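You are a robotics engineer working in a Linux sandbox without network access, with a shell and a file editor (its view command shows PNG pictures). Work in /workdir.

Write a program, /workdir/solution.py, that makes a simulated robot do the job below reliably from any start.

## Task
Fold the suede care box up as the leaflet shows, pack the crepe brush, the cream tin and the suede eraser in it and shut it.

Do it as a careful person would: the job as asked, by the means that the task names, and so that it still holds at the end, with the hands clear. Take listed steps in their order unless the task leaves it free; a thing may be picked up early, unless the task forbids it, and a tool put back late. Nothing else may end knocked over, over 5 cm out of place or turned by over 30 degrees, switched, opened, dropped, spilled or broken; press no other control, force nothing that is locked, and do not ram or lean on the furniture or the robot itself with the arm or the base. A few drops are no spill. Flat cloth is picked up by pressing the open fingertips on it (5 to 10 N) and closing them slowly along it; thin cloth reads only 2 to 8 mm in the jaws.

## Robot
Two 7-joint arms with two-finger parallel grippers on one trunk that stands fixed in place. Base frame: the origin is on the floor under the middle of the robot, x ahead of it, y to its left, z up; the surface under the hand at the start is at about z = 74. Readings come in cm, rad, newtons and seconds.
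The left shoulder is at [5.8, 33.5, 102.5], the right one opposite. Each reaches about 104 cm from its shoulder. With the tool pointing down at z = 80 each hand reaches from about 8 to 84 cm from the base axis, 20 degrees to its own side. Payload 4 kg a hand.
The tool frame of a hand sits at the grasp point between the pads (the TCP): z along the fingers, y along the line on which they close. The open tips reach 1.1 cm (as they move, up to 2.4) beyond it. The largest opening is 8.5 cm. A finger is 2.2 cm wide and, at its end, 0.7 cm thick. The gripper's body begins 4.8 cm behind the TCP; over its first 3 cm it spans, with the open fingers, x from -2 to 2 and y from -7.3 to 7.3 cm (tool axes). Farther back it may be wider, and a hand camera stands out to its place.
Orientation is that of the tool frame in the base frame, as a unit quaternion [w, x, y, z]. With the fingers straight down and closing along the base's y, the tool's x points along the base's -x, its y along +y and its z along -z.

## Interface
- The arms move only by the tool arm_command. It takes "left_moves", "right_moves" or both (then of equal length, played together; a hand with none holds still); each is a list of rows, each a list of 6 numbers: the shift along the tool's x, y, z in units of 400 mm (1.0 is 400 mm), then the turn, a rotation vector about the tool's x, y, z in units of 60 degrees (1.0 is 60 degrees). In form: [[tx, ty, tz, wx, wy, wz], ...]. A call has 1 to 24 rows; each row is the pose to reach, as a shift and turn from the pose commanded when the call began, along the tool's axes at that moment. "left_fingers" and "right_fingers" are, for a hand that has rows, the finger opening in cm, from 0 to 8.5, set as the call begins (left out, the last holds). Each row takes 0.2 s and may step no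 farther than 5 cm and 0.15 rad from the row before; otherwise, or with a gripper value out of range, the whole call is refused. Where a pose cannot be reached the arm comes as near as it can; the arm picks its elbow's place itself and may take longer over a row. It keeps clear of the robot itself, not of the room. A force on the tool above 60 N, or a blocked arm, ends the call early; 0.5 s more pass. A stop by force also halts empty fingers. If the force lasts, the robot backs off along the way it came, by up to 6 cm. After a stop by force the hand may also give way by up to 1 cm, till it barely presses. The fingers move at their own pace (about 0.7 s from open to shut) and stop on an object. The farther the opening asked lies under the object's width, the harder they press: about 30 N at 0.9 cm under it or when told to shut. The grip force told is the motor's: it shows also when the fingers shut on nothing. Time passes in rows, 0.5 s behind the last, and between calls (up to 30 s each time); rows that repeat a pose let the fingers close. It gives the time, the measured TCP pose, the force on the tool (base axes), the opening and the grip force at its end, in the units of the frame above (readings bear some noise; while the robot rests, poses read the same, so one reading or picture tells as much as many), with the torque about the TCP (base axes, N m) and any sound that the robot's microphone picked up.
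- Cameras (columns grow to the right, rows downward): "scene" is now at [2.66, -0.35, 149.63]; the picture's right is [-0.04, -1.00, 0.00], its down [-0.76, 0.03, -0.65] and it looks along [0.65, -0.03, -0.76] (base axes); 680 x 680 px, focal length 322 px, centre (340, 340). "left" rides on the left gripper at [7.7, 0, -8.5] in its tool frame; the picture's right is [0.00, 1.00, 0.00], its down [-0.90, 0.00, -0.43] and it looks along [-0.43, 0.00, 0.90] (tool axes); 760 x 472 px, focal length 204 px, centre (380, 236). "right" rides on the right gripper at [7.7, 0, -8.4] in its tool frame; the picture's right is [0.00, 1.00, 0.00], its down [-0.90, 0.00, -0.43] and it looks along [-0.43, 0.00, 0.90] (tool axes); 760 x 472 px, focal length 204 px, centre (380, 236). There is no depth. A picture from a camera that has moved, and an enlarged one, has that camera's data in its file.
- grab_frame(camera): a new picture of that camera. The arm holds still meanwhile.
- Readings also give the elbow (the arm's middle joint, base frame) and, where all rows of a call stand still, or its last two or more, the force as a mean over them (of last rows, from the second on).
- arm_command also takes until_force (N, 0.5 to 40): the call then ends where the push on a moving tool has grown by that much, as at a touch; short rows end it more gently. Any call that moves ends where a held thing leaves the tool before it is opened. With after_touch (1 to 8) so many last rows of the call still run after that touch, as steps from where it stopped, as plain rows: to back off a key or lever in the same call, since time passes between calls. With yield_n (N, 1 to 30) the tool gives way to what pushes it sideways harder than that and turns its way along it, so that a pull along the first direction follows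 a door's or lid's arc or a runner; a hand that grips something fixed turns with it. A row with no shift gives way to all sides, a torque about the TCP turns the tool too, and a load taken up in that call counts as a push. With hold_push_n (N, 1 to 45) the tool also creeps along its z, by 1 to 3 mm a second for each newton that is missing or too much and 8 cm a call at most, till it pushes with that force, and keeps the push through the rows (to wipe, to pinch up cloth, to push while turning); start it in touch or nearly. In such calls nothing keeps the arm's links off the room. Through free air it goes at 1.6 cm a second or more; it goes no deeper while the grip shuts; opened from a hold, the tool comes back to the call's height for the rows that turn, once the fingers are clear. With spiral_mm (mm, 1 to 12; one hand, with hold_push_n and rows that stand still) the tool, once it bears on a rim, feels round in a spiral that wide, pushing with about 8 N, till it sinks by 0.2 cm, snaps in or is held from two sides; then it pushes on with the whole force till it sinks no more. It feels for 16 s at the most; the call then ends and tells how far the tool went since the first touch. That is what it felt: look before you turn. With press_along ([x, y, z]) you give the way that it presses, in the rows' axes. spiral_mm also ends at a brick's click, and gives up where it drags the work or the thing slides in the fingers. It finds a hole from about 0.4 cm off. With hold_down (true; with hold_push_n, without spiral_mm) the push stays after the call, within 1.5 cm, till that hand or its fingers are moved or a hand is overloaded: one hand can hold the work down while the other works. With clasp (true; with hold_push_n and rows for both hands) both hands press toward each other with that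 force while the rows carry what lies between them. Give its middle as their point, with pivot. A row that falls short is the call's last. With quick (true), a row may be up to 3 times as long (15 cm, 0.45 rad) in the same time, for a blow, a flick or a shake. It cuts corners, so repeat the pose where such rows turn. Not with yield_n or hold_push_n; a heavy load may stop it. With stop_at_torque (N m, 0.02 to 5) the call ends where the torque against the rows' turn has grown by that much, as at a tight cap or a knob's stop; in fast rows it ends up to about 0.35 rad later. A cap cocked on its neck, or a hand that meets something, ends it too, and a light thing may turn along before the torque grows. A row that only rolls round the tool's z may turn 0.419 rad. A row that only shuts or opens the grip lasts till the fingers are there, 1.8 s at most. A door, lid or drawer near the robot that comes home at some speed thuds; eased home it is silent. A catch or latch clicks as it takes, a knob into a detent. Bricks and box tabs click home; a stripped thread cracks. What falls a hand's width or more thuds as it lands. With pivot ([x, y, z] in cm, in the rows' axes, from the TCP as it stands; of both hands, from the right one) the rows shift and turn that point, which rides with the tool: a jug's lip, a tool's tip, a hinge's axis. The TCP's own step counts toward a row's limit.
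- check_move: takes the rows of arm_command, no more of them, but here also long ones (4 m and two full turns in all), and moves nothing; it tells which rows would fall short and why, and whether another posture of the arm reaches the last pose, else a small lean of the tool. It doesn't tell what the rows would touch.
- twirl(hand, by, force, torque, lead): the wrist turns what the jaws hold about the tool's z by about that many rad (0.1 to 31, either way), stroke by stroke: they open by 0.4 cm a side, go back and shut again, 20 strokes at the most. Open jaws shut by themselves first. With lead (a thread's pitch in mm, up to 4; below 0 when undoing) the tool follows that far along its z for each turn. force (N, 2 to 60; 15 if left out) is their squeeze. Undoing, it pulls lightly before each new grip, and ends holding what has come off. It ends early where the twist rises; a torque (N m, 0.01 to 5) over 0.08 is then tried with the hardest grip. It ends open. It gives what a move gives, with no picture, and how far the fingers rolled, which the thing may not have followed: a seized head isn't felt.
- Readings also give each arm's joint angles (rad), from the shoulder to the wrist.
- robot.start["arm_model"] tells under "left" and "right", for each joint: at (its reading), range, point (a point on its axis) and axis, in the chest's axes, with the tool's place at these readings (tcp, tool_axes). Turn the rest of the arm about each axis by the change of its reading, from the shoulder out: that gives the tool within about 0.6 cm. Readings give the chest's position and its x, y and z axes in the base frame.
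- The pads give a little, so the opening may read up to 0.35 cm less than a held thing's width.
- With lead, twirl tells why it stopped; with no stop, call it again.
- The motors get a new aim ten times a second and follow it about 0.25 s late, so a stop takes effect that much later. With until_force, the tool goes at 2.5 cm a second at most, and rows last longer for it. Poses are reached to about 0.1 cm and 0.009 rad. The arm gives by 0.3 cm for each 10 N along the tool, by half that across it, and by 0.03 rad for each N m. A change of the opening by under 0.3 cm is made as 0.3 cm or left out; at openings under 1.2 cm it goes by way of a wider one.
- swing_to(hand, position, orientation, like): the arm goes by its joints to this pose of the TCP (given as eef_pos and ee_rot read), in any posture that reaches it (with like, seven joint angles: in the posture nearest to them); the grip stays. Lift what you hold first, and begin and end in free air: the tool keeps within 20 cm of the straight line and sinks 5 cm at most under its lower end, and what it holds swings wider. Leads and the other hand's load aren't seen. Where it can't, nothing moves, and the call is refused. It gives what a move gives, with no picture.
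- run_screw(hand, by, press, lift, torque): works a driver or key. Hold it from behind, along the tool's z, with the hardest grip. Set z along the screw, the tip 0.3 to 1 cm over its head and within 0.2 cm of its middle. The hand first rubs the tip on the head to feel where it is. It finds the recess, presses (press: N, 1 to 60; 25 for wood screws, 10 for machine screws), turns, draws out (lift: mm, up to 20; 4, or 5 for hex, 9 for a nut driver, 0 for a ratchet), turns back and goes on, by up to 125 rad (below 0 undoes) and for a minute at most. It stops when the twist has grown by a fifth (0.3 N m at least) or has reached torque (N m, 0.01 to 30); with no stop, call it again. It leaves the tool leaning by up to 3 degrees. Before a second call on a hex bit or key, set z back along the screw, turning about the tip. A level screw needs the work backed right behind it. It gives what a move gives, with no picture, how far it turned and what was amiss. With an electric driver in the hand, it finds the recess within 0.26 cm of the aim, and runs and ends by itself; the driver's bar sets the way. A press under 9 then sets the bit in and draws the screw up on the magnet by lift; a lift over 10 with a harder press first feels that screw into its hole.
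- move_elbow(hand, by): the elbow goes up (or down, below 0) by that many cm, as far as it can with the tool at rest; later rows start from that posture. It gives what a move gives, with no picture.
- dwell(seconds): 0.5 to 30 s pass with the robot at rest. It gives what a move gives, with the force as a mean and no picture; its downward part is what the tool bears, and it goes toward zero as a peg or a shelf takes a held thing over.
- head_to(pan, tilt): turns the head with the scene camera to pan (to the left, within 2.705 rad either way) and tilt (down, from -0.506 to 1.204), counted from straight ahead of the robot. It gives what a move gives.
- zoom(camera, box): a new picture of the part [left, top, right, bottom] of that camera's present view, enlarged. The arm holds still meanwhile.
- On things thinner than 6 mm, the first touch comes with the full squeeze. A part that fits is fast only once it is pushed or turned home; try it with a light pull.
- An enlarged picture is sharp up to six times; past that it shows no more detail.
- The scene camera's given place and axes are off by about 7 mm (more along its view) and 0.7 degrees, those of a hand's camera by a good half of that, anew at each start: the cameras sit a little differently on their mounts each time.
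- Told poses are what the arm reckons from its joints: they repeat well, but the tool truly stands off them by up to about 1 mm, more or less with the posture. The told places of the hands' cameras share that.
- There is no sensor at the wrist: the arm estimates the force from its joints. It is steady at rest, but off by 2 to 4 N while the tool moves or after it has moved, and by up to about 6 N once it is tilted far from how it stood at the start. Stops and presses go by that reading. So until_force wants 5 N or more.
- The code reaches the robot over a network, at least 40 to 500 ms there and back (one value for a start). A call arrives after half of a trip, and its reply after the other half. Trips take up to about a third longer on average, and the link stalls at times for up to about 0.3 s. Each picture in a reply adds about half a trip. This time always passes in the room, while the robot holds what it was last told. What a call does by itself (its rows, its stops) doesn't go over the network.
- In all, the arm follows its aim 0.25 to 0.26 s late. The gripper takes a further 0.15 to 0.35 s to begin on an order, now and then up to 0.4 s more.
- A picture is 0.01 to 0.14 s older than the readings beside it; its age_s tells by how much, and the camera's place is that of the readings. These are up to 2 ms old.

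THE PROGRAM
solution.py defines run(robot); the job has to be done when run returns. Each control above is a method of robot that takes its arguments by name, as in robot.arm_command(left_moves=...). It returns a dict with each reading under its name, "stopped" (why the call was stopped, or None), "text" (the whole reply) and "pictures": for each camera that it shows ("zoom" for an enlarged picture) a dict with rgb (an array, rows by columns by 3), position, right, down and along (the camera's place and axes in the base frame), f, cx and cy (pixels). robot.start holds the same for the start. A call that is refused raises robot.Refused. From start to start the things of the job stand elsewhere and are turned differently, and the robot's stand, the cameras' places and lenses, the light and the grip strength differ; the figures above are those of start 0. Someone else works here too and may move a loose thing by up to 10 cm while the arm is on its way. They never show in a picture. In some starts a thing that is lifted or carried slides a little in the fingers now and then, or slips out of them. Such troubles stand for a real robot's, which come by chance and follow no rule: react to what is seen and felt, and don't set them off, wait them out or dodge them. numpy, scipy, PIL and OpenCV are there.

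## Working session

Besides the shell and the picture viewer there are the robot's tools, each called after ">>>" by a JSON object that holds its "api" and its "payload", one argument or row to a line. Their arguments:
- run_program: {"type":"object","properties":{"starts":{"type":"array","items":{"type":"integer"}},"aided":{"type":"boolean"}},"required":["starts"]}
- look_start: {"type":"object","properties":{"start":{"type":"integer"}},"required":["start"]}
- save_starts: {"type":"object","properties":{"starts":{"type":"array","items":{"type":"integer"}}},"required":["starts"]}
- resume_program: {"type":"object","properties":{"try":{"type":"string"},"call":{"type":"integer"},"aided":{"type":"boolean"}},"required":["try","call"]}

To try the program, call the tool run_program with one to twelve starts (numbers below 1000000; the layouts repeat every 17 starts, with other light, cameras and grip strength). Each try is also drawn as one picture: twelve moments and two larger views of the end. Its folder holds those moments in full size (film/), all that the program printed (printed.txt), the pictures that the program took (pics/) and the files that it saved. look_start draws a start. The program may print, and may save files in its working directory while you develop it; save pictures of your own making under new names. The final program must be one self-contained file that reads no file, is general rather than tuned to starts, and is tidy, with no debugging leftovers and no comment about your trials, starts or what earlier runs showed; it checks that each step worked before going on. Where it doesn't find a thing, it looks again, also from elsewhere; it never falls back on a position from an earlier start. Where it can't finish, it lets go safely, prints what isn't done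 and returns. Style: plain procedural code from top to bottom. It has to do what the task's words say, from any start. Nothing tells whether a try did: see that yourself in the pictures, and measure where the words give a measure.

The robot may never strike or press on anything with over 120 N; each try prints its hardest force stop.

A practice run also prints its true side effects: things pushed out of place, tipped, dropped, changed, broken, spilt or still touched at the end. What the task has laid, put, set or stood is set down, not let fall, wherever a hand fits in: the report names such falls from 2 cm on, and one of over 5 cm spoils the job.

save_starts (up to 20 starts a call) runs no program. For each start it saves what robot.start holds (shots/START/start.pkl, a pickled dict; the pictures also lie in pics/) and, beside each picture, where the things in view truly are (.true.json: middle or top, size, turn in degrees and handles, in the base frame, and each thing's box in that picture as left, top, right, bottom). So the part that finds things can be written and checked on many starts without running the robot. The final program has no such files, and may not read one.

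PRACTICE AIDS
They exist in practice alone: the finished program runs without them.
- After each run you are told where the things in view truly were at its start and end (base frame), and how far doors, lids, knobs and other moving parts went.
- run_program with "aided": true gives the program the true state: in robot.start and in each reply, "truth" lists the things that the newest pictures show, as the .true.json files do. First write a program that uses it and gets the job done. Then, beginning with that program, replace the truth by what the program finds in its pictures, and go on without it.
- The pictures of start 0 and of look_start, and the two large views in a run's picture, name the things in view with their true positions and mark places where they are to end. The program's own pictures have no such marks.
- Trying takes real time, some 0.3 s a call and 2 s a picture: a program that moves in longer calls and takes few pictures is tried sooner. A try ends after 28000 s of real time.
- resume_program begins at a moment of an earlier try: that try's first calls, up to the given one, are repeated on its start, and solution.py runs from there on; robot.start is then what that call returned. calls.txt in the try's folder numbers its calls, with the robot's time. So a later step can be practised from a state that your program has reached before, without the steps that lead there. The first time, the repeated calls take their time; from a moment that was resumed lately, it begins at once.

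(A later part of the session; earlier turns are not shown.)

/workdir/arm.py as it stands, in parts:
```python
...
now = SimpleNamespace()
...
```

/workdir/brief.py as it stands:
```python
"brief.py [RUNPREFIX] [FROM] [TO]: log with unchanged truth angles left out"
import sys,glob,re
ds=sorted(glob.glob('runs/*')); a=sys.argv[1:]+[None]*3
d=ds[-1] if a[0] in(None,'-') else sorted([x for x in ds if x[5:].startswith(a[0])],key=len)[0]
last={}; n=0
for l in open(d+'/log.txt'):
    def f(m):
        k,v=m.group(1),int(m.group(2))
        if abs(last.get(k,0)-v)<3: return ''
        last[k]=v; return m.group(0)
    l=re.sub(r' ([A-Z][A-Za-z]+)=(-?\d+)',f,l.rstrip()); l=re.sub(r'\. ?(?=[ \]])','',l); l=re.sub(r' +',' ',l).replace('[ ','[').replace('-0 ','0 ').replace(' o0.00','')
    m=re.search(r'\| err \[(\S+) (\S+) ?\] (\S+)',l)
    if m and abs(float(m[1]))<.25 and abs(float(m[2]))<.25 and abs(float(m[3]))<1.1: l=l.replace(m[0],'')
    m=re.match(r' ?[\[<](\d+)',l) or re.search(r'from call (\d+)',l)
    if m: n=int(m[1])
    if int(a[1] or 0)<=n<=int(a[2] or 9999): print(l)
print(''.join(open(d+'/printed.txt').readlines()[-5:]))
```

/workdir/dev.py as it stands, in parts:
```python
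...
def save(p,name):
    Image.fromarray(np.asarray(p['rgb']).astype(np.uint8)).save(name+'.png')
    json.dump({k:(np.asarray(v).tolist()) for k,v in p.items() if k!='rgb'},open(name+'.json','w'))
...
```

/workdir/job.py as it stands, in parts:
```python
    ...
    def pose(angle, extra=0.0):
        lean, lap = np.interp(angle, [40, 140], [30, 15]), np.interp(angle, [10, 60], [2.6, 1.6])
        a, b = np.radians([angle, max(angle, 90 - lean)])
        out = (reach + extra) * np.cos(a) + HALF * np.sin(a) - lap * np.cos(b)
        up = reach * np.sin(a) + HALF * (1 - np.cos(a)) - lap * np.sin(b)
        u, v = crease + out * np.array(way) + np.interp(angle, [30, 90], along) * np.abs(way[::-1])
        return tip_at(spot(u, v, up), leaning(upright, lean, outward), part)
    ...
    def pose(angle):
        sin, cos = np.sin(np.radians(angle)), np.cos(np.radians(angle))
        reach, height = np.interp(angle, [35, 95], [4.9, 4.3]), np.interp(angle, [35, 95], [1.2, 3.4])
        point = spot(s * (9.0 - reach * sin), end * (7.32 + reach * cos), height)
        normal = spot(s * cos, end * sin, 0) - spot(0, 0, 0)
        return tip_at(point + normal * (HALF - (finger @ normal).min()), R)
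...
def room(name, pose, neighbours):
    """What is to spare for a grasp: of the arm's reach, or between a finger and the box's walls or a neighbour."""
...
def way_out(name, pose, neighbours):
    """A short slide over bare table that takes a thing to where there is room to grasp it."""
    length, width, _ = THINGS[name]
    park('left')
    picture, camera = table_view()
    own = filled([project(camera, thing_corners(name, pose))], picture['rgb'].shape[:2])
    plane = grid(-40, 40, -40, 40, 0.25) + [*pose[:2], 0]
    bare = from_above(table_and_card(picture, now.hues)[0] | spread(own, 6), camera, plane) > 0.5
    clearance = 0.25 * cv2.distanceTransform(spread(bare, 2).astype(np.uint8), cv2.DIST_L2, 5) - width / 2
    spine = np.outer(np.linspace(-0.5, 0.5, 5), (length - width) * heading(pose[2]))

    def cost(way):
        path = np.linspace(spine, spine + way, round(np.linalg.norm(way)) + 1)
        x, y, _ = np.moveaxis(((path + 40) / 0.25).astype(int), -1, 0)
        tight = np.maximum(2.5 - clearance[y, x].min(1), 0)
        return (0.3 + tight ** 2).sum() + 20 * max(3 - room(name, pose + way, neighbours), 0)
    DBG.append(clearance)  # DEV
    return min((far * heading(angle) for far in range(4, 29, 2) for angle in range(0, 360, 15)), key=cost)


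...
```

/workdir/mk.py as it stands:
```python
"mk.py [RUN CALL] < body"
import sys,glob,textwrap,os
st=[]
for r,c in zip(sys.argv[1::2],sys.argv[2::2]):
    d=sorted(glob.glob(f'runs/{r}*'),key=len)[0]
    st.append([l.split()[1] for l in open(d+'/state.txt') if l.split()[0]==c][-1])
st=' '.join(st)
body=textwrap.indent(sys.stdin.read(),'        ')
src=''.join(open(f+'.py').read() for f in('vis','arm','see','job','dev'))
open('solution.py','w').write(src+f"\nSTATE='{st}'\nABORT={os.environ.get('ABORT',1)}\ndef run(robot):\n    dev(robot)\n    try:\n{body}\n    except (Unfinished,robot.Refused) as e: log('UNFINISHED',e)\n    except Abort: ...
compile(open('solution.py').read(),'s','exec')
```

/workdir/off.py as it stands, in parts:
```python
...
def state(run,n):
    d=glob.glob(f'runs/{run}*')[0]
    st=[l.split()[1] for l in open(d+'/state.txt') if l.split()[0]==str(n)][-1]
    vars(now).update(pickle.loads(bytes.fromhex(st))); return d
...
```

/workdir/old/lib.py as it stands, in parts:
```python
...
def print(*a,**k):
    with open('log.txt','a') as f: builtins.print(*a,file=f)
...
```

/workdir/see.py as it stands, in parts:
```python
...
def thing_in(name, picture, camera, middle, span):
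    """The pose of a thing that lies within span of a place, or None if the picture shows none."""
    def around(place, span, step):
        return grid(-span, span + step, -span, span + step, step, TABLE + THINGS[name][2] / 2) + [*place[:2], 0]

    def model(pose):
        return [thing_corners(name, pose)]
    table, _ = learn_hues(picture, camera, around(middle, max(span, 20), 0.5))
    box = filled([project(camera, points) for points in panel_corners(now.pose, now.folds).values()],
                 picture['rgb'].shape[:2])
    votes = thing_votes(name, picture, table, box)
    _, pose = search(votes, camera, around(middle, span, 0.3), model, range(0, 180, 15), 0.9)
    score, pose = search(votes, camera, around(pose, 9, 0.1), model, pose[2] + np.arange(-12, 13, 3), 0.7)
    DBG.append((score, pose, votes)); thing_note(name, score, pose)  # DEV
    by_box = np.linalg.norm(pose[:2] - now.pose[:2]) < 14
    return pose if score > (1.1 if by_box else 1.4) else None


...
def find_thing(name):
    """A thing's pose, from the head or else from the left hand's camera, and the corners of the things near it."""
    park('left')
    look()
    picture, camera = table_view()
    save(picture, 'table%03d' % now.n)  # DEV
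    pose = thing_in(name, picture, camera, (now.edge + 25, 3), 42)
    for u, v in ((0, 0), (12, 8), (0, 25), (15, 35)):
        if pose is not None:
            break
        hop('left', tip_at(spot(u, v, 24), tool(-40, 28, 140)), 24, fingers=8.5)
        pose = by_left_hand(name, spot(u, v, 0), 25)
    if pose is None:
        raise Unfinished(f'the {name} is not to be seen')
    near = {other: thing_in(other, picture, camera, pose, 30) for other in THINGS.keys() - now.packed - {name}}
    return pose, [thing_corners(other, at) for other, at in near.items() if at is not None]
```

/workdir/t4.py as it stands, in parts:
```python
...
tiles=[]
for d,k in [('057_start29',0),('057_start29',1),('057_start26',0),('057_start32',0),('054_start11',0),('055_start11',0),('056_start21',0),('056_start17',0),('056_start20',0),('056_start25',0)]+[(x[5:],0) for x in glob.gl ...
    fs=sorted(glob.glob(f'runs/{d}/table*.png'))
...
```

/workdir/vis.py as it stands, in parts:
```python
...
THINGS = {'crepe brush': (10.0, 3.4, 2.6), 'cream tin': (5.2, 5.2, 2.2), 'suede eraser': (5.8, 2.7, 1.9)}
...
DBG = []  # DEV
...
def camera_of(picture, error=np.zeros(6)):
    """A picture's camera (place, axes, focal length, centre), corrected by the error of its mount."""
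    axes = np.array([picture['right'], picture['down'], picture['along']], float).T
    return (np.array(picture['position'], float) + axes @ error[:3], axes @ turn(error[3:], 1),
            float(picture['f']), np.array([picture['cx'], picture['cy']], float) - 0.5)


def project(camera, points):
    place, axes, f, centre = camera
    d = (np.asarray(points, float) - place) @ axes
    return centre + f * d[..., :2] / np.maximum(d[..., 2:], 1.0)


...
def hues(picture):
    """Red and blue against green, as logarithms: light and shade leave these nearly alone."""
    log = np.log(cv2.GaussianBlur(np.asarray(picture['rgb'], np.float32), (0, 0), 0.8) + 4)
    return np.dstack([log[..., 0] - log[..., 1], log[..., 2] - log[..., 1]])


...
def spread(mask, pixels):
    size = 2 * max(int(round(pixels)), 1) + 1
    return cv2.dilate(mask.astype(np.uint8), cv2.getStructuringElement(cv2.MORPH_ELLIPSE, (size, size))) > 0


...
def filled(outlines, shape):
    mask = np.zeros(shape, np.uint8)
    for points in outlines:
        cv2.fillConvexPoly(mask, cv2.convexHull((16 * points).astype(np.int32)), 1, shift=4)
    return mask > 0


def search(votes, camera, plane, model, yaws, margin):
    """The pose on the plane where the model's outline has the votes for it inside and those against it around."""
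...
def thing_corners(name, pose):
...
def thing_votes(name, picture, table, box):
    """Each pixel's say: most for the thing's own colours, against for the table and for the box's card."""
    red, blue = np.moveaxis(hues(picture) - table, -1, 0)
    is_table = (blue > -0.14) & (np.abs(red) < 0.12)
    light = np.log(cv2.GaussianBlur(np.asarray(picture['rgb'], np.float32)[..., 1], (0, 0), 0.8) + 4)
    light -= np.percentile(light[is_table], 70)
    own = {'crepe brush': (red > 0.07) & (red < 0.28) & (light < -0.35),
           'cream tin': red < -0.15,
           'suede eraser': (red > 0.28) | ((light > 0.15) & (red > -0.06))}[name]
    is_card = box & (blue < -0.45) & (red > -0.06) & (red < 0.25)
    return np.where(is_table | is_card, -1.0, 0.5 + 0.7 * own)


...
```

View /workdir/v/a.png

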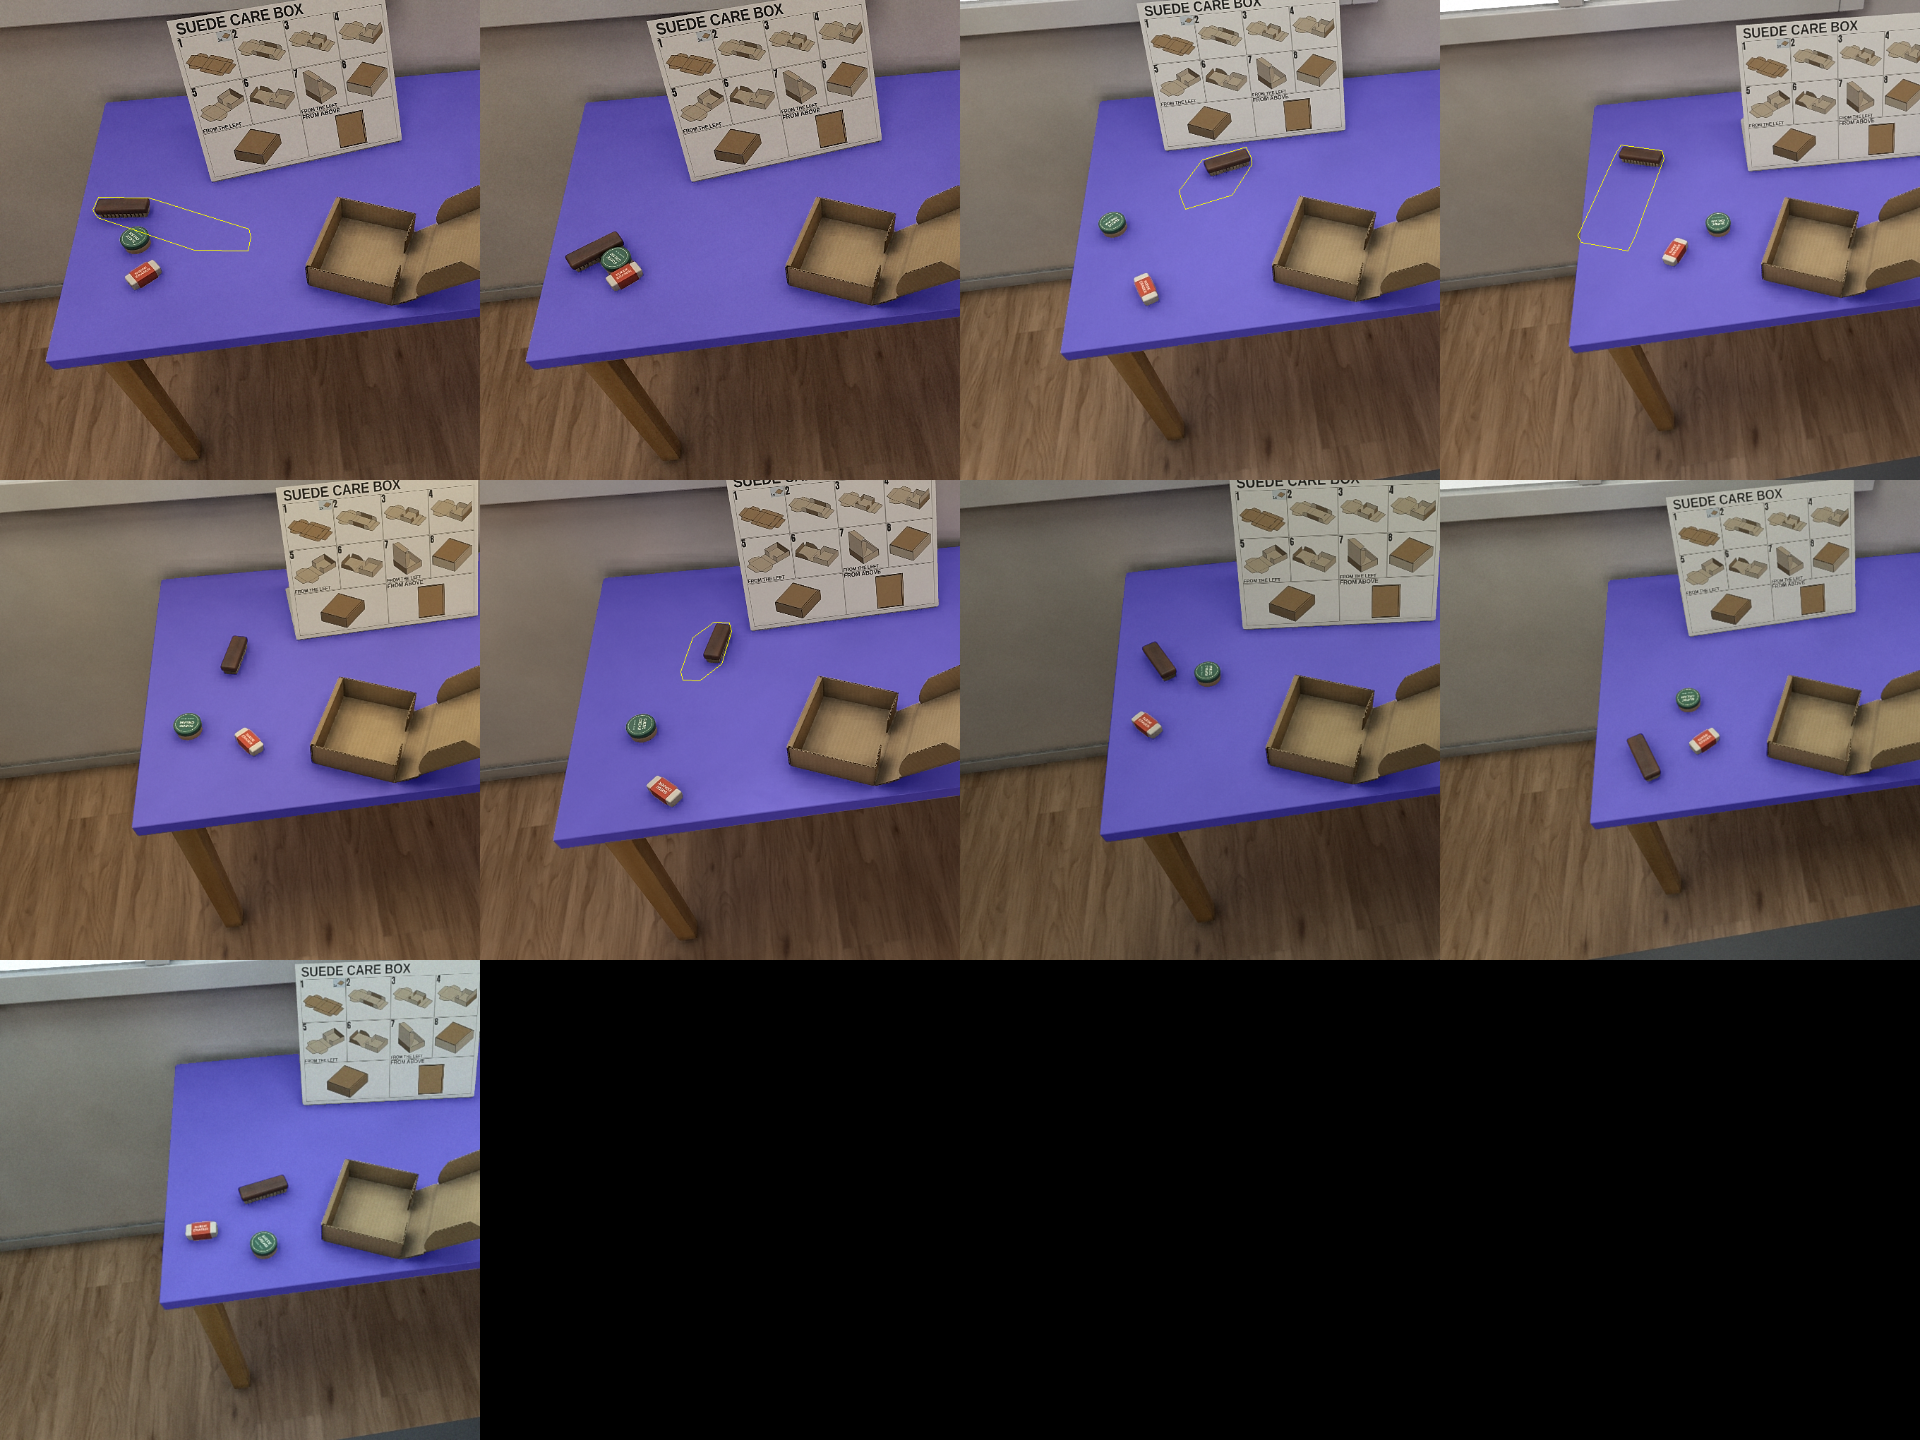

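```bash
cd /workdir && cat > t5.py <<'E'
import sys,glob,json,pickle,time,numpy as np,cv2
from PIL import Image
src=''.join(open(f+'.py').read() for f in('vis','arm','see','job','dev')); exec(src)
def log(*a): pass
def load(f):
    p=json.load(open(f[:-4]+'.json')); p['rgb']=np.array(Image.open(f).convert('RGB')); return p
tiles=[]
for f in sys.argv[1:]:
    d=f.split('/')[1]; n=f[-7:-4]
    st=pickle.loads(bytes.fromhex([l.split()[1] for l in open(f'runs/{d}/state.txt') if l.split()[0]==n][-1])); vars(now).update(st)
    p=load(f); cam=camera_of(p,now.scene_error) if 'table' in f else camera_of(p)
    row=[]
    for nm in THINGS:
        t=time.time(); thing_in(nm,p,cam,*(((now.edge+25,3),42) if 'table' in f else ((68,32),16))); sc,pose,v=DBG[-1]
        print(f,nm,round(sc,2),pose.round(1),round(time.time()-t,1))
        c=project(cam,[66,31,75]).astype(int); h=70 if 'table' in f else 110
        row.append(cv2.resize(((v[c[1]-h:c[1]+h,c[0]-h:c[0]+h]+1)*115).astype(np.uint8),(300,300),interpolation=0))
    tiles.append(np.hstack(row))
Image.fromarray(np.vstack(tiles)).save('v/a.png')
E
python3 t5.py runs/057_start29/table387.png runs/057_start29/hand391.png
```

```text
runs/057_start29/table387.png crepe brush 1.56 [ 68.   33.5 120. ] 0.1
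runs/057_start29/table387.png cream tin 1.1 [65.9 29.7 99. ] 0.1
runs/057_start29/table387.png suede eraser 1.45 [ 61.9  27.8 120. ] 0.1
runs/057_start29/hand391.png crepe brush 1.73 [ 69.3  33.8 120. ] 0.1
runs/057_start29/hand391.png cream tin 1.44 [66.6 29.9 72. ] 0.1
runs/057_start29/hand391.png suede eraser 1.38 [ 63.   28.2 123. ] 0.1
```

View /workdir/v/a.png

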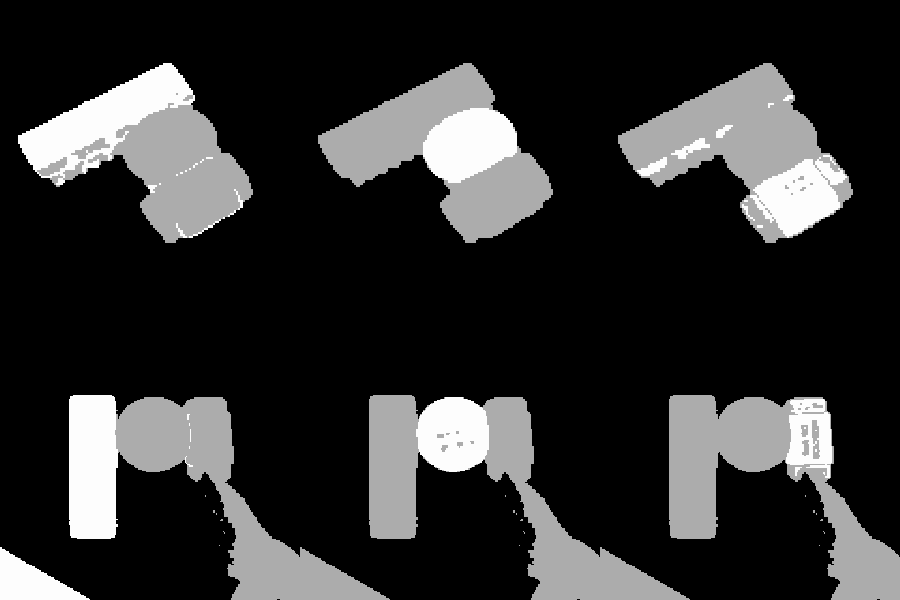

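```bash
cd /workdir && cat > t6.py <<'E'
import sys,glob,json,pickle,time,numpy as np,cv2,re
from PIL import Image
from multiprocessing import Pool
src=''.join(open(f+'.py').read() for f in('vis','arm','see','job','dev')); exec(src)
def log(*a): pass
def load(f):
    p=json.load(open(f[:-4]+'.json')); p['rgb']=np.array(Image.open(f).convert('RGB')); return p
old_votes=thing_votes
def new_votes(name, picture, table, box):
    red, blue = np.moveaxis(hues(picture) - table, -1, 0)
    is_table = (blue > -0.14) & (np.abs(red) < 0.12)
    light = np.log(cv2.GaussianBlur(np.asarray(picture['rgb'], np.float32)[..., 1], (0, 0), 0.8) + 4)
    light -= np.percentile(light[is_table], 70)
    colours = {'crepe brush': (red > 0.07) & (red < 0.28) & (light < -0.35),
           'cream tin': red < -0.15,
           'suede eraser': (red > 0.28) | ((light > 0.15) & (red > -0.06))}
    is_card = box & (blue < -0.45) & (red > -0.06) & (red < 0.25)
    return np.select([is_table | is_card, colours[name], sum(colours.values()) > 0], [-1.0, 1.2, OV], 0.5)
def one(f):
    global thing_votes,OV
    d=f.split('/')[1]; n=f[-7:-4]
    st=pickle.loads(bytes.fromhex([l.split()[1] for l in open(f'runs/{d}/state.txt') if l.split()[0]==n][-1])); vars(now).update(st)
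    p=load(f); cam=camera_of(p,now.scene_error) if 'table' in f else camera_of(p); out=[]
    if 'table' in f: jobs=[(nm,(now.edge+25,3),42) for nm in THINGS]
    else:
        m=re.search(rf'\[{n}\] +(\w+ \w+) \S+ \[ *(\S+) +(\S+)',open(f'runs/{d}/log.txt').read()); jobs=[(m[1],(float(m[2]),float(m[3])),16)]
    for nm,mid,sp in jobs:
        r=[]
        for thing_votes,OV in((old_votes,0),(new_votes,0),(new_votes,-.5)):
            thing_in(nm,p,cam,mid,sp); r.append(DBG.pop()[:2])
        out.append((f,nm,np.linalg.norm(r[0][1][:2]-now.pose[:2])<14,r))
    return out
R=sum(Pool(6).map(one,sorted(glob.glob('runs/05[67]*/table*.png')+glob.glob('runs/057*/hand*.png'))),[])
for cam in('table','hand'):
  for nm in THINGS:
    for ins in(False,True):
        X=[x for x in R if cam in x[0] and x[1]==nm and x[2]==ins and not('start29' in x[0] and x[0][-7:-4]>'380')]
        if X: print(cam,nm,ins,len(X),*[f"| {min(x[3][k][0] for x in X):.2f} {np.median([x[3][k][0] for x in X]):.2f} d{np.mean([x[3][k][1][:2]-x[3][0][1][:2] for x in X],0).round(2)} {max(np.linalg.norm(x[3][k][1][:2]-x[3][0][1][:2]) for x in X):.1f}" for k in range(3)])
for x in R:
    if 'start29/table387' in x[0]: print(x[1],x[3])
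E
python3 t6.py
```

```text
table crepe brush False 14 | 1.65 1.71 d[0. 0.] 0.0 | 1.61 1.70 d[0. 0.] 0.0 | 1.57 1.69 d[0. 0.] 0.0
table crepe brush True 73 | 1.48 1.54 d[0. 0.] 0.0 | 1.47 1.53 d[-0.  0.] 0.3 | 1.46 1.52 d[ 0.01 -0.  ] 0.5
table cream tin False 33 | 1.89 1.92 d[0. 0.] 0.0 | 1.84 1.87 d[0.03 0.  ] 0.1 | 1.78 1.82 d[0.05 0.01] 0.1
table cream tin True 54 | 1.75 1.77 d[0. 0.] 0.0 | 1.75 1.77 d[0. 0.] 0.0 | 1.75 1.77 d[0. 0.] 0.0
table suede eraser False 51 | 1.63 1.70 d[0. 0.] 0.0 | 1.64 1.70 d[0. 0.] 0.1 | 1.65 1.71 d[0.01 0.  ] 0.1
table suede eraser True 36 | 1.50 1.58 d[0. 0.] 0.0 | 1.50 1.58 d[-0.  0.] 0.0 | 1.51 1.58 d[ 0.01 -0.01] 0.2
hand crepe brush False 12 | 1.60 1.93 d[0. 0.] 0.0 | 1.59 1.93 d[0. 0.] 0.0 | 1.59 1.93 d[0. 0.] 0.0
hand cream tin False 10 | 1.74 2.04 d[0. 0.] 0.0 | 1.74 2.04 d[0. 0.] 0.0 | 1.74 2.04 d[0. 0.] 0.0
hand suede eraser False 10 | 1.66 1.71 d[0. 0.] 0.0 | 1.65 1.73 d[0. 0.] 0.0 | 1.65 1.75 d[0.05 0.01] 0.5
crepe brush [(np.float32(1.555407), array([ 68. ,  33.5, 120. ])), (np.float32(1.5296112), array([ 68.1,  33.4, 120. ])), (np.float32(1.5052695), array([ 68.1,  33.5, 120. ]))]
cream tin [(np.float32(1.0999186), array([65.9, 29.7, 99. ])), (np.float32(1.2666761), array([66.1, 29.8, 99. ])), (np.float32(1.4342941), array([66.2, 29.9, 99. ]))]
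suede eraser [(np.float32(1.4499183), array([ 61.9,  27.8, 120. ])), (np.float32(1.4928501), array([ 62. ,  27.9, 120. ])), (np.float32(1.5630177), array([ 62.1,  27.9, 126. ]))]
```

```bash
cd /workdir && python3 - <<'E'
s=open('vis.py').read()
s=s.replace('''    """Each pixel's say: most for the thing's own colours, against for the table and for the box's card."""''','''    """Each pixel's say: most for the thing's own colours, against for the table, the box and the other things."""''')
s=s.replace('''    own = {'crepe brush': (red > 0.07) & (red < 0.28) & (light < -0.35),
           'cream tin': red < -0.15,
           'suede eraser': (red > 0.28) | ((light > 0.15) & (red > -0.06))}[name]
''','''    colours = {'crepe brush': (red > 0.07) & (red < 0.28) & (light < -0.35),
               'cream tin': red < -0.15,
               'suede eraser': (red > 0.28) | ((light > 0.15) & (red > -0.06))}
''').replace("    return np.where(is_table | is_card, -1.0, 0.5 + 0.7 * own)\n","    return np.select([is_table | is_card, colours[name], sum(colours.values()) > 0], [-1.0, 1.2, -0.5], 0.5)\n")
open('vis.py','w').write(s)
s=open('t6.py').read()
a=s.index("        r=[]"); b=s.index("    return out")
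s=s[:a]+'''        thing_votes=old_votes; thing_in(nm,p,cam,mid,sp); sc,pose,v=DBG.pop()
        v[spread(filled([project(cam,thing_corners(nm,pose))],v.shape),6)]=-1
        thing_votes=lambda *a:v; thing_in(nm,p,cam,mid,sp); sc2,pose2,_=DBG.pop()
        out.append((f,nm,np.linalg.norm(pose2[:2]-now.pose[:2])<14,sc2))
'''+s[b:s.index("for cam in('table'")]+'''
for cam in('table','hand'):
  for nm in THINGS:
    for ins in(False,True):
        X=[x[3] for x in R if cam in x[0] and x[1]==nm and x[2]==ins]
        if X: print(cam,nm,ins,len(X),np.median(X).round(2),np.max(X).round(2))
'''
open('t7.py','w').write(s)
E
python3 t7.py
```

```text
table crepe brush False 102 0.9 0.95
table cream tin False 102 0.59 0.64
table suede eraser False 102 0.72 0.89
hand crepe brush False 24 0.94 0.97
hand crepe brush True 3 1.01 1.22
hand cream tin False 9 0.59 0.64
hand cream tin True 1 0.61 0.61
hand suede eraser False 9 0.66 0.72
hand suede eraser True 1 0.65 0.65
```

```bash
cd /workdir && python3 - <<'E'
s=open('see.py').read()
s=s.replace('''    by_box = np.linalg.norm(pose[:2] - now.pose[:2]) < 14
    return pose if score > (1.1 if by_box else 1.4) else None
''','''    return pose if score > 1.15 else None
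''').replace("thing_in(other, picture, camera, pose, 30)","thing_in(other, picture, camera, pose, 35)")
open('see.py','w').write(s)
s=open('job.py').read()
s=s.replace('''        tight = np.maximum(2.5 - clearance[y, x].min(1), 0)
        return (0.3 + tight ** 2).sum() + 20 * max(3 - room(name, pose + way, neighbours), 0)
''','''        tight = np.maximum(3.5 - clearance[y, x].min(1), 0)
        return (0.3 + tight ** 2).sum() + 20 * tight[-1] + 10 * max(3 - room(name, pose + way, neighbours), 0)
''').replace("for angle in range(0, 360, 15)), key=cost)","for angle in range(0, 360, 5)), key=cost)")
open('job.py','w').write(s)
s=open('t4.py').read()
s=s.replace(",('054_start11',0),('055_start11',0),('056_start21',0),('056_start17',0),('056_start20',0),('056_start25',0)]","]")
open('t4.py','w').write(s)
E
python3 t4.py; ls -d runs/*start7 runs/*start24 2>/dev/null
```

```text
057_start29 0 crepe brush [79. 33. 81.] -8.5 [-10. -26.   0.] 1.0
057_start29 0 cream tin [71. 30. 78.] 4.2 None 0.0
057_start29 0 suede eraser [ 62.  28. 126.] 2.1 None 0.0
057_start29 1 crepe brush [ 68.  33. 120.] -1.6 [8. 0. 0.] 0.6
057_start29 1 cream tin [66. 30. 99.] -1.9 [ 9. -8.  0.] 0.6
057_start29 1 suede eraser [ 62.  28. 126.] -2.2 [-4.  4.  0.] 0.5
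057_start26 0 crepe brush [ 83.   2. 105.] -6.3 [-9.  5.  0.] 0.6
057_start26 0 cream tin [69. 26. 57.] 11.7 None 0.0
057_start26 0 suede eraser [53. 18. 21.] 14.1 None 0.0
057_start32 0 crepe brush [88. 15. 69.] -19.2 [-24.   4.   0.] 0.5
057_start32 0 cream tin [65. -1. 33.] 5.2 None 0.0
057_start32 0 suede eraser [ 60.   8. 150.] 5.7 None 0.0
runs/025_start7
runs/047_start7
```

View /workdir/v/a.png

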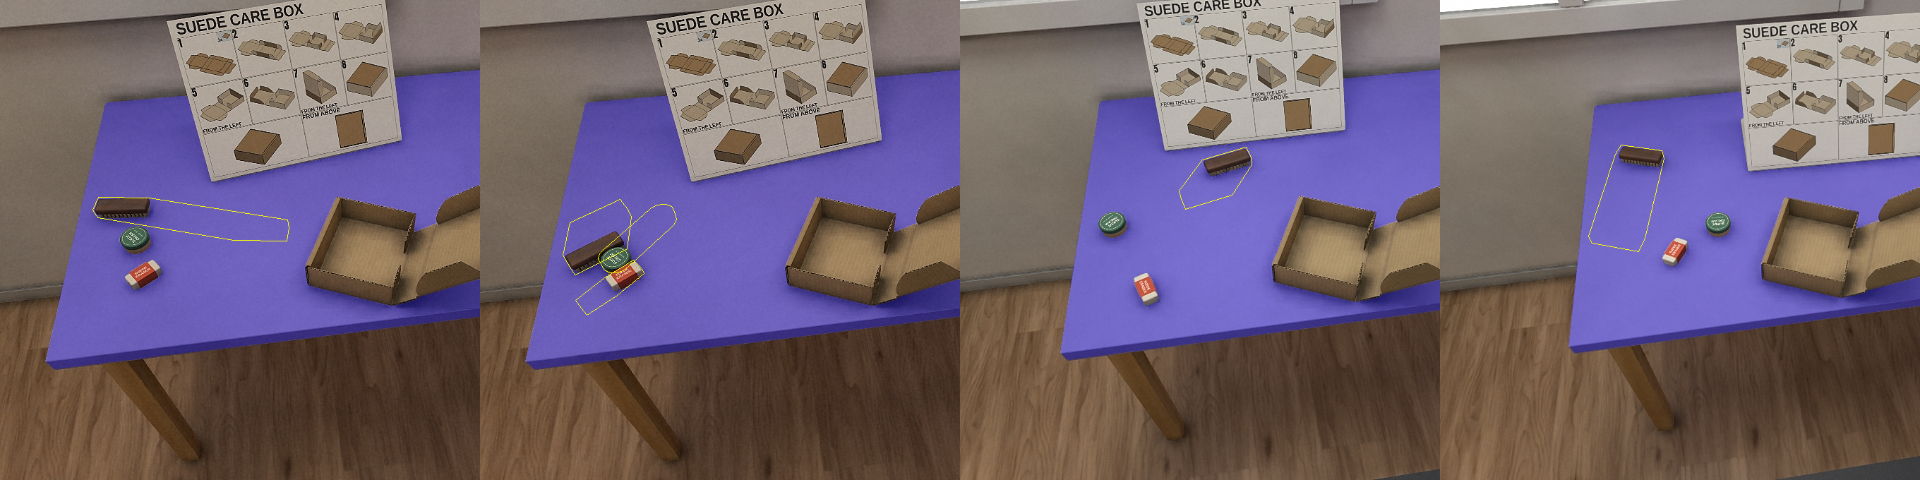

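```bash
cd /workdir && ABORT=0 python3 mk.py 057_start29 374 057_start29 383 <<< "steps(15)" && sed -n 372,386p runs/057_start29/calls.txt | cut -c1-110
```

```text
372 1034.6 s arm_command
373 1037.9 s arm_command
374 1038.0 s zoom
375 1041.0 s arm_command
376 1043.5 s swing_to
377 1043.6 s zoom
378 1044.3 s zoom
379 1049.6 s arm_command
380 1051.7 s arm_command
381 1053.1 s arm_command
382 1056.3 s arm_command
383 1057.7 s arm_command
384 1059.4 s arm_command
385 1062.3 s swing_to
386 1062.4 s zoom
```

>>> {"api": "resume_program", "payload": {
  "try": "057_start29",
  "call": 374
}}

```text
start 29: the program ran to its end; ended at 1411 s after 162 calls; force stops 0; side effects: none; picture: runs/058_start29/film.png
truly, at the start (base frame, cm): suede care box middle [64.5, 4.1, 74.1], turned 179.0 degrees; crepe brush middle [79.9, 33.8, 75.3], turned 84.0 degrees; suede care box inside top [64.5, 3.9, 74.3], turned 179.0 degrees; cream tin middle [71.2, 30.6, 75.1], turned 43.0 degrees; suede eraser middle [62.8, 28.5, 74.9], turned -54.0 degrees; suede care box inner wall middle [64.9, 20.1, 74.1], turned to -0.0 degrees (shut 90.0, open 0.0); suede care box right front ear middle [53.5, 14.6, 74.1], turned to -0.0 degrees (shut 90.0, open 0.0); suede care box wall top middle [64.8, 17.2, 74.1], turned to -0.0 degrees (shut 90.0, open 0.0); suede care box front wall middle [64.7, 14.3, 74.1], turned to -0.0 degrees (shut 90.0, open 0.0); suede care box right back ear middle [53.1, -5.8, 74.1], turned to 0.0 degrees (shut 90.0, open 0.0); suede care box right side middle [53.3, 4.4, 74.1], turned to -0.0 degrees (shut 90.0, open 0.0); suede care box right lid wing middle [53.9, -15.9, 74.1], turned to 0.0 degrees (shut 90.0, open 0.0); suede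 care box left front ear middle [75.9, 14.1, 74.1], turned to -0.0 degrees (shut 90.0, open 0.0); suede care box back wall middle [64.3, -6.1, 74.1], turned to -0.0 degrees (shut 90.0, open 0.0); suede care box lid middle [64.0, -15.8, 74.1], turned to 0.0 degrees (shut 90.0, open 0.0)
truly, at the end (base frame, cm): suede care box middle [60.4, -14.2, 74.1], turned 155.0 degrees; crepe brush middle [58.6, -18.1, 75.6], turned 156.0 degrees; suede care box inside top [60.4, -14.4, 74.3], turned 155.0 degrees; cream tin middle [64.8, -13.1, 75.4], turned 49.0 degrees; suede eraser middle [57.3, -11.5, 75.2], turned -24.0 degrees; suede care box lid flap middle [53.3, -29.6, 92.2], turned to -5.0 degrees (shut 90.0, open 0.0); suede care box lid middle [54.5, -27.1, 83.4], turned to 47.0 degrees (shut 90.0, open 0.0); suede care box right lid wing middle [47.7, -22.0, 84.2], turned to 88.3 degrees (shut 90.0, open 0.0); suede care box left lid wing middle [62.7, -29.0, 84.2], turned to 88.4 degrees (shut 90.0, open 0.0); pincushion middle [64.0, -71.0, 75.5], turned -90.0 degrees; suede care box back wall middle [56.3, -23.3, 75.3], turned to 27.1 degrees (shut 90.0, open 0.0); suede care box right back ear middle [52.1, -18.5, 76.7], turned to 89.5 degrees (shut 90.0, open 0.0)
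truly, parts that move: suede care box inner wall turns from 90 (shut) to 0 (open) degrees: -0 at the start, -0 to 106.8 on the way, 88.2 at the end; suede care box right front ear turns from 90 (shut) to 0 (open) degrees: -0 at the start, -27.1 to 140.7 on the way, 89.6 at the end; suede care box wall top turns from 90 (shut) to 0 (open) degrees: -0 at the start, -0 to 98 on the way, 91 at the end; suede care box front wall turns from 90 (shut) to 0 (open) degrees: -0 at the start, -0 to 91.1 on the way, 89.4 at the end; suede care box right back ear turns from 90 (shut) to 0 (open) degrees: 0 at the start, -27 to 150.5 on the way, 89.5 at the end; suede care box right side turns from 90 (shut) to 0 (open) degrees: -0 at the start, -0 to 145.9 on the way, 90 at the end; suede care box right lid wing turns from 90 (shut) to 0 (open) degrees: 0 at the start, 0 to 148.5 on the way, 88.3 at the end; suede care box left front ear turns from 90 (shut) to 0 (open) degrees: -0 at the start, -27.9 to 141.6 on the way, 89.6 at the end
```

```bash
cd /workdir && python3 brief.py | cut -c1-130 | grep -v 'look 1.00 d\[-\?0\(.1\)\? -\?0'
```

```text
## 15 pack the crepe brush (from call 374)
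[378] crepe brush 1.64 [79.5 33.8 81] rel[-2.4 48.2]
[378] cream tin 1.83 [70.9 30.4 117] rel[-8.8 41.5]
[378] suede eraser 1.66 [62.5 28.1 126] rel[-15.5 35.9]
[384] nudged [-10 -26 0]: | l [0.9 21.8 2.9] F[0 5 7]
[389] crepe brush 1.73 [70.3 7.6 87] rel[0.1 20.6]
[389] cream tin 1.82 [70.9 30.4 57] rel[-8.8 41.6]
[389] suede eraser 1.66 [62.5 28.1 126] rel[-15.5 36]
[394] crepe brush 1.86 [71 7.2 84] rel[1 20.5]
[397] crepe brush 1.65 [71 7.1 81] rel[1 20.4]
[398] held: | l [0.2 19.9 0.6] F[2 3 1] o3.40
[403] down: | l [0.9 -4.4 1] F[-2 2 4] o3.40
[408] crepe brush 0.80 [56.1 44 0] rel[-27.9 47.7]
[412] crepe brush 1.65 [60.3 -15 156] rel[0.5 -4.2]
[412] cream tin 0.61 [87.9 15.2 129] rel[13 34.8]
[412] suede eraser 0.64 [94.1 -21.5 102] rel[33.9 4]
## 16 pack the cream tin (from call 412)
[416] cream tin 1.82 [70.9 30.4 78] rel[-8.8 41.5]
[416] suede eraser 1.67 [62.5 28.1 126] rel[-15.5 36]
[419] cream tin 2.03 [71.5 31.1 60] rel[-8.5 42.4]
[422] cream tin 1.98 [71.5 31.1 114] rel[-8.5 42.4]
[423] held: | l [-8.3 41.6 0.7] F[1 1 2] o5.08
[428] down: | l [3.6 2.3 1] F[1 2 2] o5.08
[433] cream tin 1.77 [66.7 -10.7 33] rel[4.5 2.4]
[433] suede eraser 0.73 [88.7 16.2 12] rel[13.3 36]
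## 17 pack the suede eraser (from call 433)
[435] suede eraser 1.66 [62.5 28.1 126] rel[-15.5 35.9]
[439] suede eraser 1.66 [63.4 28.5 126] rel[-14.8 36.7]
[442] suede eraser 1.60 [63.3 28.5 126] rel[-14.9 36.6]
[443] held: | l [-15.2 35.6 0.6] F[1 3 2] o2.60
[448] down: | l [-3.4 1 1] F[-1 2 6] o2.60
[453] suede eraser 1.48 [59.2 -8.9 156] rel[-3.1 0.9]
## 18 get all three things to lie inside (from call 453)
[455] crepe brush 0.80 [56.1 44 0] rel[-28 47.7]
[459] crepe brush 1.72 [60.4 -14.9 156] rel[0.5 -4]
[463] cream tin 1.76 [66.4 -10.7 99] rel[4.2 2.3]
[465] suede eraser 1.48 [59.2 -8.9 156] rel[-3.1 0.9]
## 19 shut the lid (from call 465)
[474] lid: | l [0.2 8.8 2.4] F[0 3 2] | r [0 -1.3 7.8] F[0 0 3]
[475] pushed: | l [0.2 7.3 7.7] F[1 5 -0] | r [0.1 -1.4 8] F[0 -3 4]
[476] tucked: | l [0.3 7.6 6.9] F[2 8 4] | r [0.1 -1 7.8] F[-5 -7 21]
 <478> stopped in row 5 (right hand): the force on the tool changed by as much as was asked; the commanded pose now lies on the ro
[478] down: | l [0.2 9 2.4] F[1 6 2] | r [0.2 -0.5 7.7] F[-1 -2 2]
[485] look 0.81 d[0.2 -0.2 0.7] back=51 lid=37:
## 19 shut the lid (from call 485) RETRY
[491] look 0.81 d[0 0 -0.3] :
[494] lid: | l [0 8.9 1.9] F[1 4 1] | r [-0.2 -1.3 7.9] F[-2 -1 2]
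[495] pushed: | l [0.1 7.4 7.3] F[3 6 1] | r [-0.2 -1.3 7.9] F[-1 -2 4]
[496] tucked: | l [0 7.5 5.8] F[1 4 1] | r [-0.2 -0.9 6.8] F[-1 -1 4]
[498] down: | l [0 8.9 1.9] F[1 5 -1] | r [-0.1 -0.4 5.4] F[-2 -5 10]
[501] pressed: | l [0 5.4 4.9] F[-2 4 8] | r [-0.1 -0.4 5] F[0 -2 3]
[508] look 0.82 d[-1.5 -3.2 -0.2] back=53 lid=121:
## 19 shut the lid (from call 508) RETRY RETRY
[514] look 0.61 d[0 0 -0.1] :
[522] look 0.69 d[-0.3 -0.3 -9.4] :
## 19 shut the lid (from call 522) RETRY RETRY RETRY
[528] look 0.57 d[0 0 -0.1] :
[536] look 0.70 d[0.3 0.3 -0.5] :
GAVE UP
```

```bash
cd /workdir; python3 brief.py 058 463 | cut -c1-150; ls runs/058_start29 | grep -E 'look.png' | tr '\n' ' '; cat sheet.py; for s in 19 26 31 32 33; do python3 brief.py 057_start$s | sed -n '/## 19/,$p' | cut -c1-120; done
python3 - <<'E'
from PIL import Image
d='/workdir/runs/058_start29/'
import glob
fs=[d+'table408.png']+[f for f in sorted(glob.glob(d+'s*_look.png')) if int(f[-12:-9])>465][:7]
o=Image.new('RGB',(4*480,960))
for i,f in enumerate(fs): o.paste(Image.open(f).convert('RGB').resize((480,480)),(i%4*480,i//4*480)); print(f)
o.save('/workdir/v/a.png')
E
```

```text
[463] cream tin 1.76 [66.4 -10.7 99] rel[4.2 2.3]
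[464] look 1.00 d[0 0 0] :
[465] suede eraser 1.48 [59.2 -8.9 156] rel[-3.1 0.9]
## 19 shut the lid (from call 465)
[471] look 1.00 d[0 0 -0] :
[474] lid: | l [0.2 8.8 2.4] F[0 3 2] | r [0 -1.3 7.8] F[0 0 3]
[475] pushed: | l [0.2 7.3 7.7] F[1 5 -0] | r [0.1 -1.4 8] F[0 -3 4]
[476] tucked: | l [0.3 7.6 6.9] F[2 8 4] | r [0.1 -1 7.8] F[-5 -7 21]
 <478> stopped in row 5 (right hand): the force on the tool changed by as much as was asked; the commanded pose now lies on the row's line, as far alo
[478] down: | l [0.2 9 2.4] F[1 6 2] | r [0.2 -0.5 7.7] F[-1 -2 2]
[485] look 0.81 d[0.2 -0.2 0.7] back=51 lid=37:
## 19 shut the lid (from call 485) RETRY
[491] look 0.81 d[0 0 -0.3] :
[494] lid: | l [0 8.9 1.9] F[1 4 1] | r [-0.2 -1.3 7.9] F[-2 -1 2]
[495] pushed: | l [0.1 7.4 7.3] F[3 6 1] | r [-0.2 -1.3 7.9] F[-1 -2 4]
[496] tucked: | l [0 7.5 5.8] F[1 4 1] | r [-0.2 -0.9 6.8] F[-1 -1 4]
[498] down: | l [0 8.9 1.9] F[1 5 -1] | r [-0.1 -0.4 5.4] F[-2 -5 10]
[501] pressed: | l [0 5.4 4.9] F[-2 4 8] | r [-0.1 -0.4 5] F[0 -2 3]
[508] look 0.82 d[-1.5 -3.2 -0.2] back=53 lid=121:
## 19 shut the lid (from call 508) RETRY RETRY
[514] look 0.61 d[0 0 -0.1] :
[522] look 0.69 d[-0.3 -0.3 -9.4] :
## 19 shut the lid (from call 522) RETRY RETRY RETRY
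[528] look 0.57 d[0 0 -0.1] :
[536] look 0.70 d[0.3 0.3 -0.5] :
GAVE UP

s377_look.png s388_look.png s407_look.png s415_look.png s432_look.png s434_look.png s452_look.png s454_look.png s462_look.png s464_look.png s471_look.png s485_look.png s491_look.png s508_look.png s514_look.png s522_look.png s528_look.png s536_look.png import sys,glob,os
from PIL import Image,ImageDraw
runs=sorted(glob.glob('runs/*'))
d=runs[-1] if len(sys.argv)<2 or sys.argv[1]=='-' else sorted([r for r in runs if os.path.basename(r).startswith(sys.argv[1])],key=len)[0]
pat=sys.argv[2] if len(sys.argv)>2 else 's[0-9]*'
w=int(sys.argv[3]) if len(sys.argv)>3 else 400
fs=sorted(sum([glob.glob(f'{d}/{p}.png') for p in pat.split(',')],[]))
nc=min(len(fs),max(1,1600//w)); nr=(len(fs)+nc-1)//nc
ims=[Image.open(f).convert('RGB') for f in fs]; h=max(i.height*w//i.width for i in ims)
W=Image.new('RGB',(nc*w,nr*h))
for i,(f,im) in enumerate(zip(fs,ims)):
    im=im.resize((w,im.height*w//im.width),Image.LANCZOS); ImageDraw.Draw(im).text((3,3),os.path.basename(f)[:-4],fill=(255,255,0)); W.paste(im,(i%nc*w,i//nc*h))
W.save('v/a.png'); print(d,len(fs))
## 19 shut the lid (from call 461)
 <464> stopped in row 6 (left hand): the force on the tool changed by as much as was asked; the commanded pose now lies 
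[465] look 0.99 d[0 0 -0.1] :
## 19 shut the lid (from call 465) RETRY
[470] look 0.98 d[0 0 0] :
[472] lid: | l [0 9 1.9] F[2 1 0] | r [0.1 -1.3 8.1] F[-1 -1 3]
[473] pushed: | l [0 7.4 7.2] F[1 5 0] | r [0.1 -1.3 8.1] F[-2 -3 4]
[474] tucked: | l [0 7.6 5.8] F[2 5 0] | r [0.1 -0.9 6.9] F[-2 -3 7]
[476] down: | l [0 9 2] F[1 2 -0] | r [0.1 -0.3 5.2] F[-3 -1 4]
[479] pressed: | l [0 5.4 5.2] F[-1 0 10] | r [0 -0.4 5.1] F[-2 0 2]
[486] look 1.00 d[0 0 0.2] back=89 lid=93:
ALL DONE

## 19 shut the lid (from call 457)
 <460> stopped in row 6 (left hand): the force on the tool changed by as much as was asked; the commanded pose now lies 
[461] look 0.99 d[0 0 -0.2] :
## 19 shut the lid (from call 461) RETRY
[466] look 0.99 d[0 0 0] :
[468] lid: | l [0 9 2] F[0 0 1] | r [0 -1.2 8.2] F[1 1 1]
[469] pushed: | l [0.1 7.4 7.2] F[-1 3 0] | r [0 -1.3 8.2] F[1 -1 2]
[470] tucked: | l [0.1 7.7 5.9] F[0 2 1] | r [-0.1 -0.9 7] F[1 -3 2]
[472] down: | l [0 9 2] F[0 -1 1] | r [-0.1 -0.3 5.2] F[1 0 -0]
[475] pressed: | l [0.1 5.4 5.1] F[-2 0 10] | r [-0.1 -0.3 5.2] F[1 0 -2]
[482] look 1.00 d[0.1 0 0.4] back=88 lid=93:
ALL DONE

## 19 shut the lid (from call 451)
[457] look 1.00 d[0 0 -0] :
[459] lid: | l [0.1 9 2.2] F[0 -1 -2] | r [0 -1.4 7.9] F[1 -2 0]
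[460] pushed: | l [0.1 7.4 7.4] F[1 2 -3] | r [0 -1.5 8.1] F[0 -5 2]
[461] tucked: | l [0.1 7.7 6] F[-1 2 -0] | r [0 -1.1 6.8] F[0 -4 4]
[463] down: | l [0.1 9 2.2] F[-1 0 -2] | r [0 -0.4 5.1] F[0 -4 4]
[466] pressed: | l [0.1 5.5 5.2] F[-4 0 6] | r [0.1 -0.5 5.1] F[0 -4 4]
[473] look 1.00 d[0 0 0.2] back=89 lid=93:
ALL DONE

## 19 shut the lid (from call 470)
[476] look 0.99 d[0 -0.1 -0.2] :
[478] lid: | l [-0.1 9 2] F[-1 -2 1] | r [0.1 -1.3 8.1] F[-2 -1 4]
[479] pushed: | l [0 7.3 7.3] F[2 0 0] | r [0.1 -1.4 8.2] F[-3 -4 4]
[480] tucked: | l [-0.1 7.5 5.9] F[-2 1 2] | r [0.1 -1 7] F[-1 -4 5]
[482] down: | l [0 8.9 2.1] F[-1 -1 -0] | r [0.1 -0.3 5.1] F[-2 -1 3]
[485] pressed: | l [0 5.2 5.2] F[-2 -2 11] | r [0.1 -0.4 5.1] F[-2 0 1]
[492] look 1.00 d[0 0 0.3] back=87 lid=93:
ALL DONE

## 19 shut the lid (from call 449)
[455] look 0.99 d[0 0 -0.1] :
[457] lid: | l [-0.1 9 1.8] F[0 5 -2] | r [0 -1.1 8.1] F[0 0 3]
[458] pushed: | l [0 7.3 7] F[-1 5 -2] | r [0 -1.2 8.2] F[-1 -2 4]
[459] tucked: | l [0 7.5 5.7] F[1 6 -4] | r [0 -0.8 7] F[0 -4 6]
[461] down: | l [-0.1 9 1.8] F[-2 4 -1] | r [0 -0.3 5.2] F[1 -1 4]
[464] pressed: | l [0 5.4 5.1] F[-3 3 8] | r [0 -0.3 5.1] F[2 0 2]
[471] look 1.00 d[0.1 0.2 0.1] back=88 lid=93:
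ALL DONE

/workdir/runs/058_start29/table408.png
/workdir/runs/058_start29/s471_look.png
/workdir/runs/058_start29/s485_look.png
/workdir/runs/058_start29/s491_look.png
/workdir/runs/058_start29/s508_look.png
/workdir/runs/058_start29/s514_look.png
/workdir/runs/058_start29/s522_look.png
/workdir/runs/058_start29/s528_look.png
```

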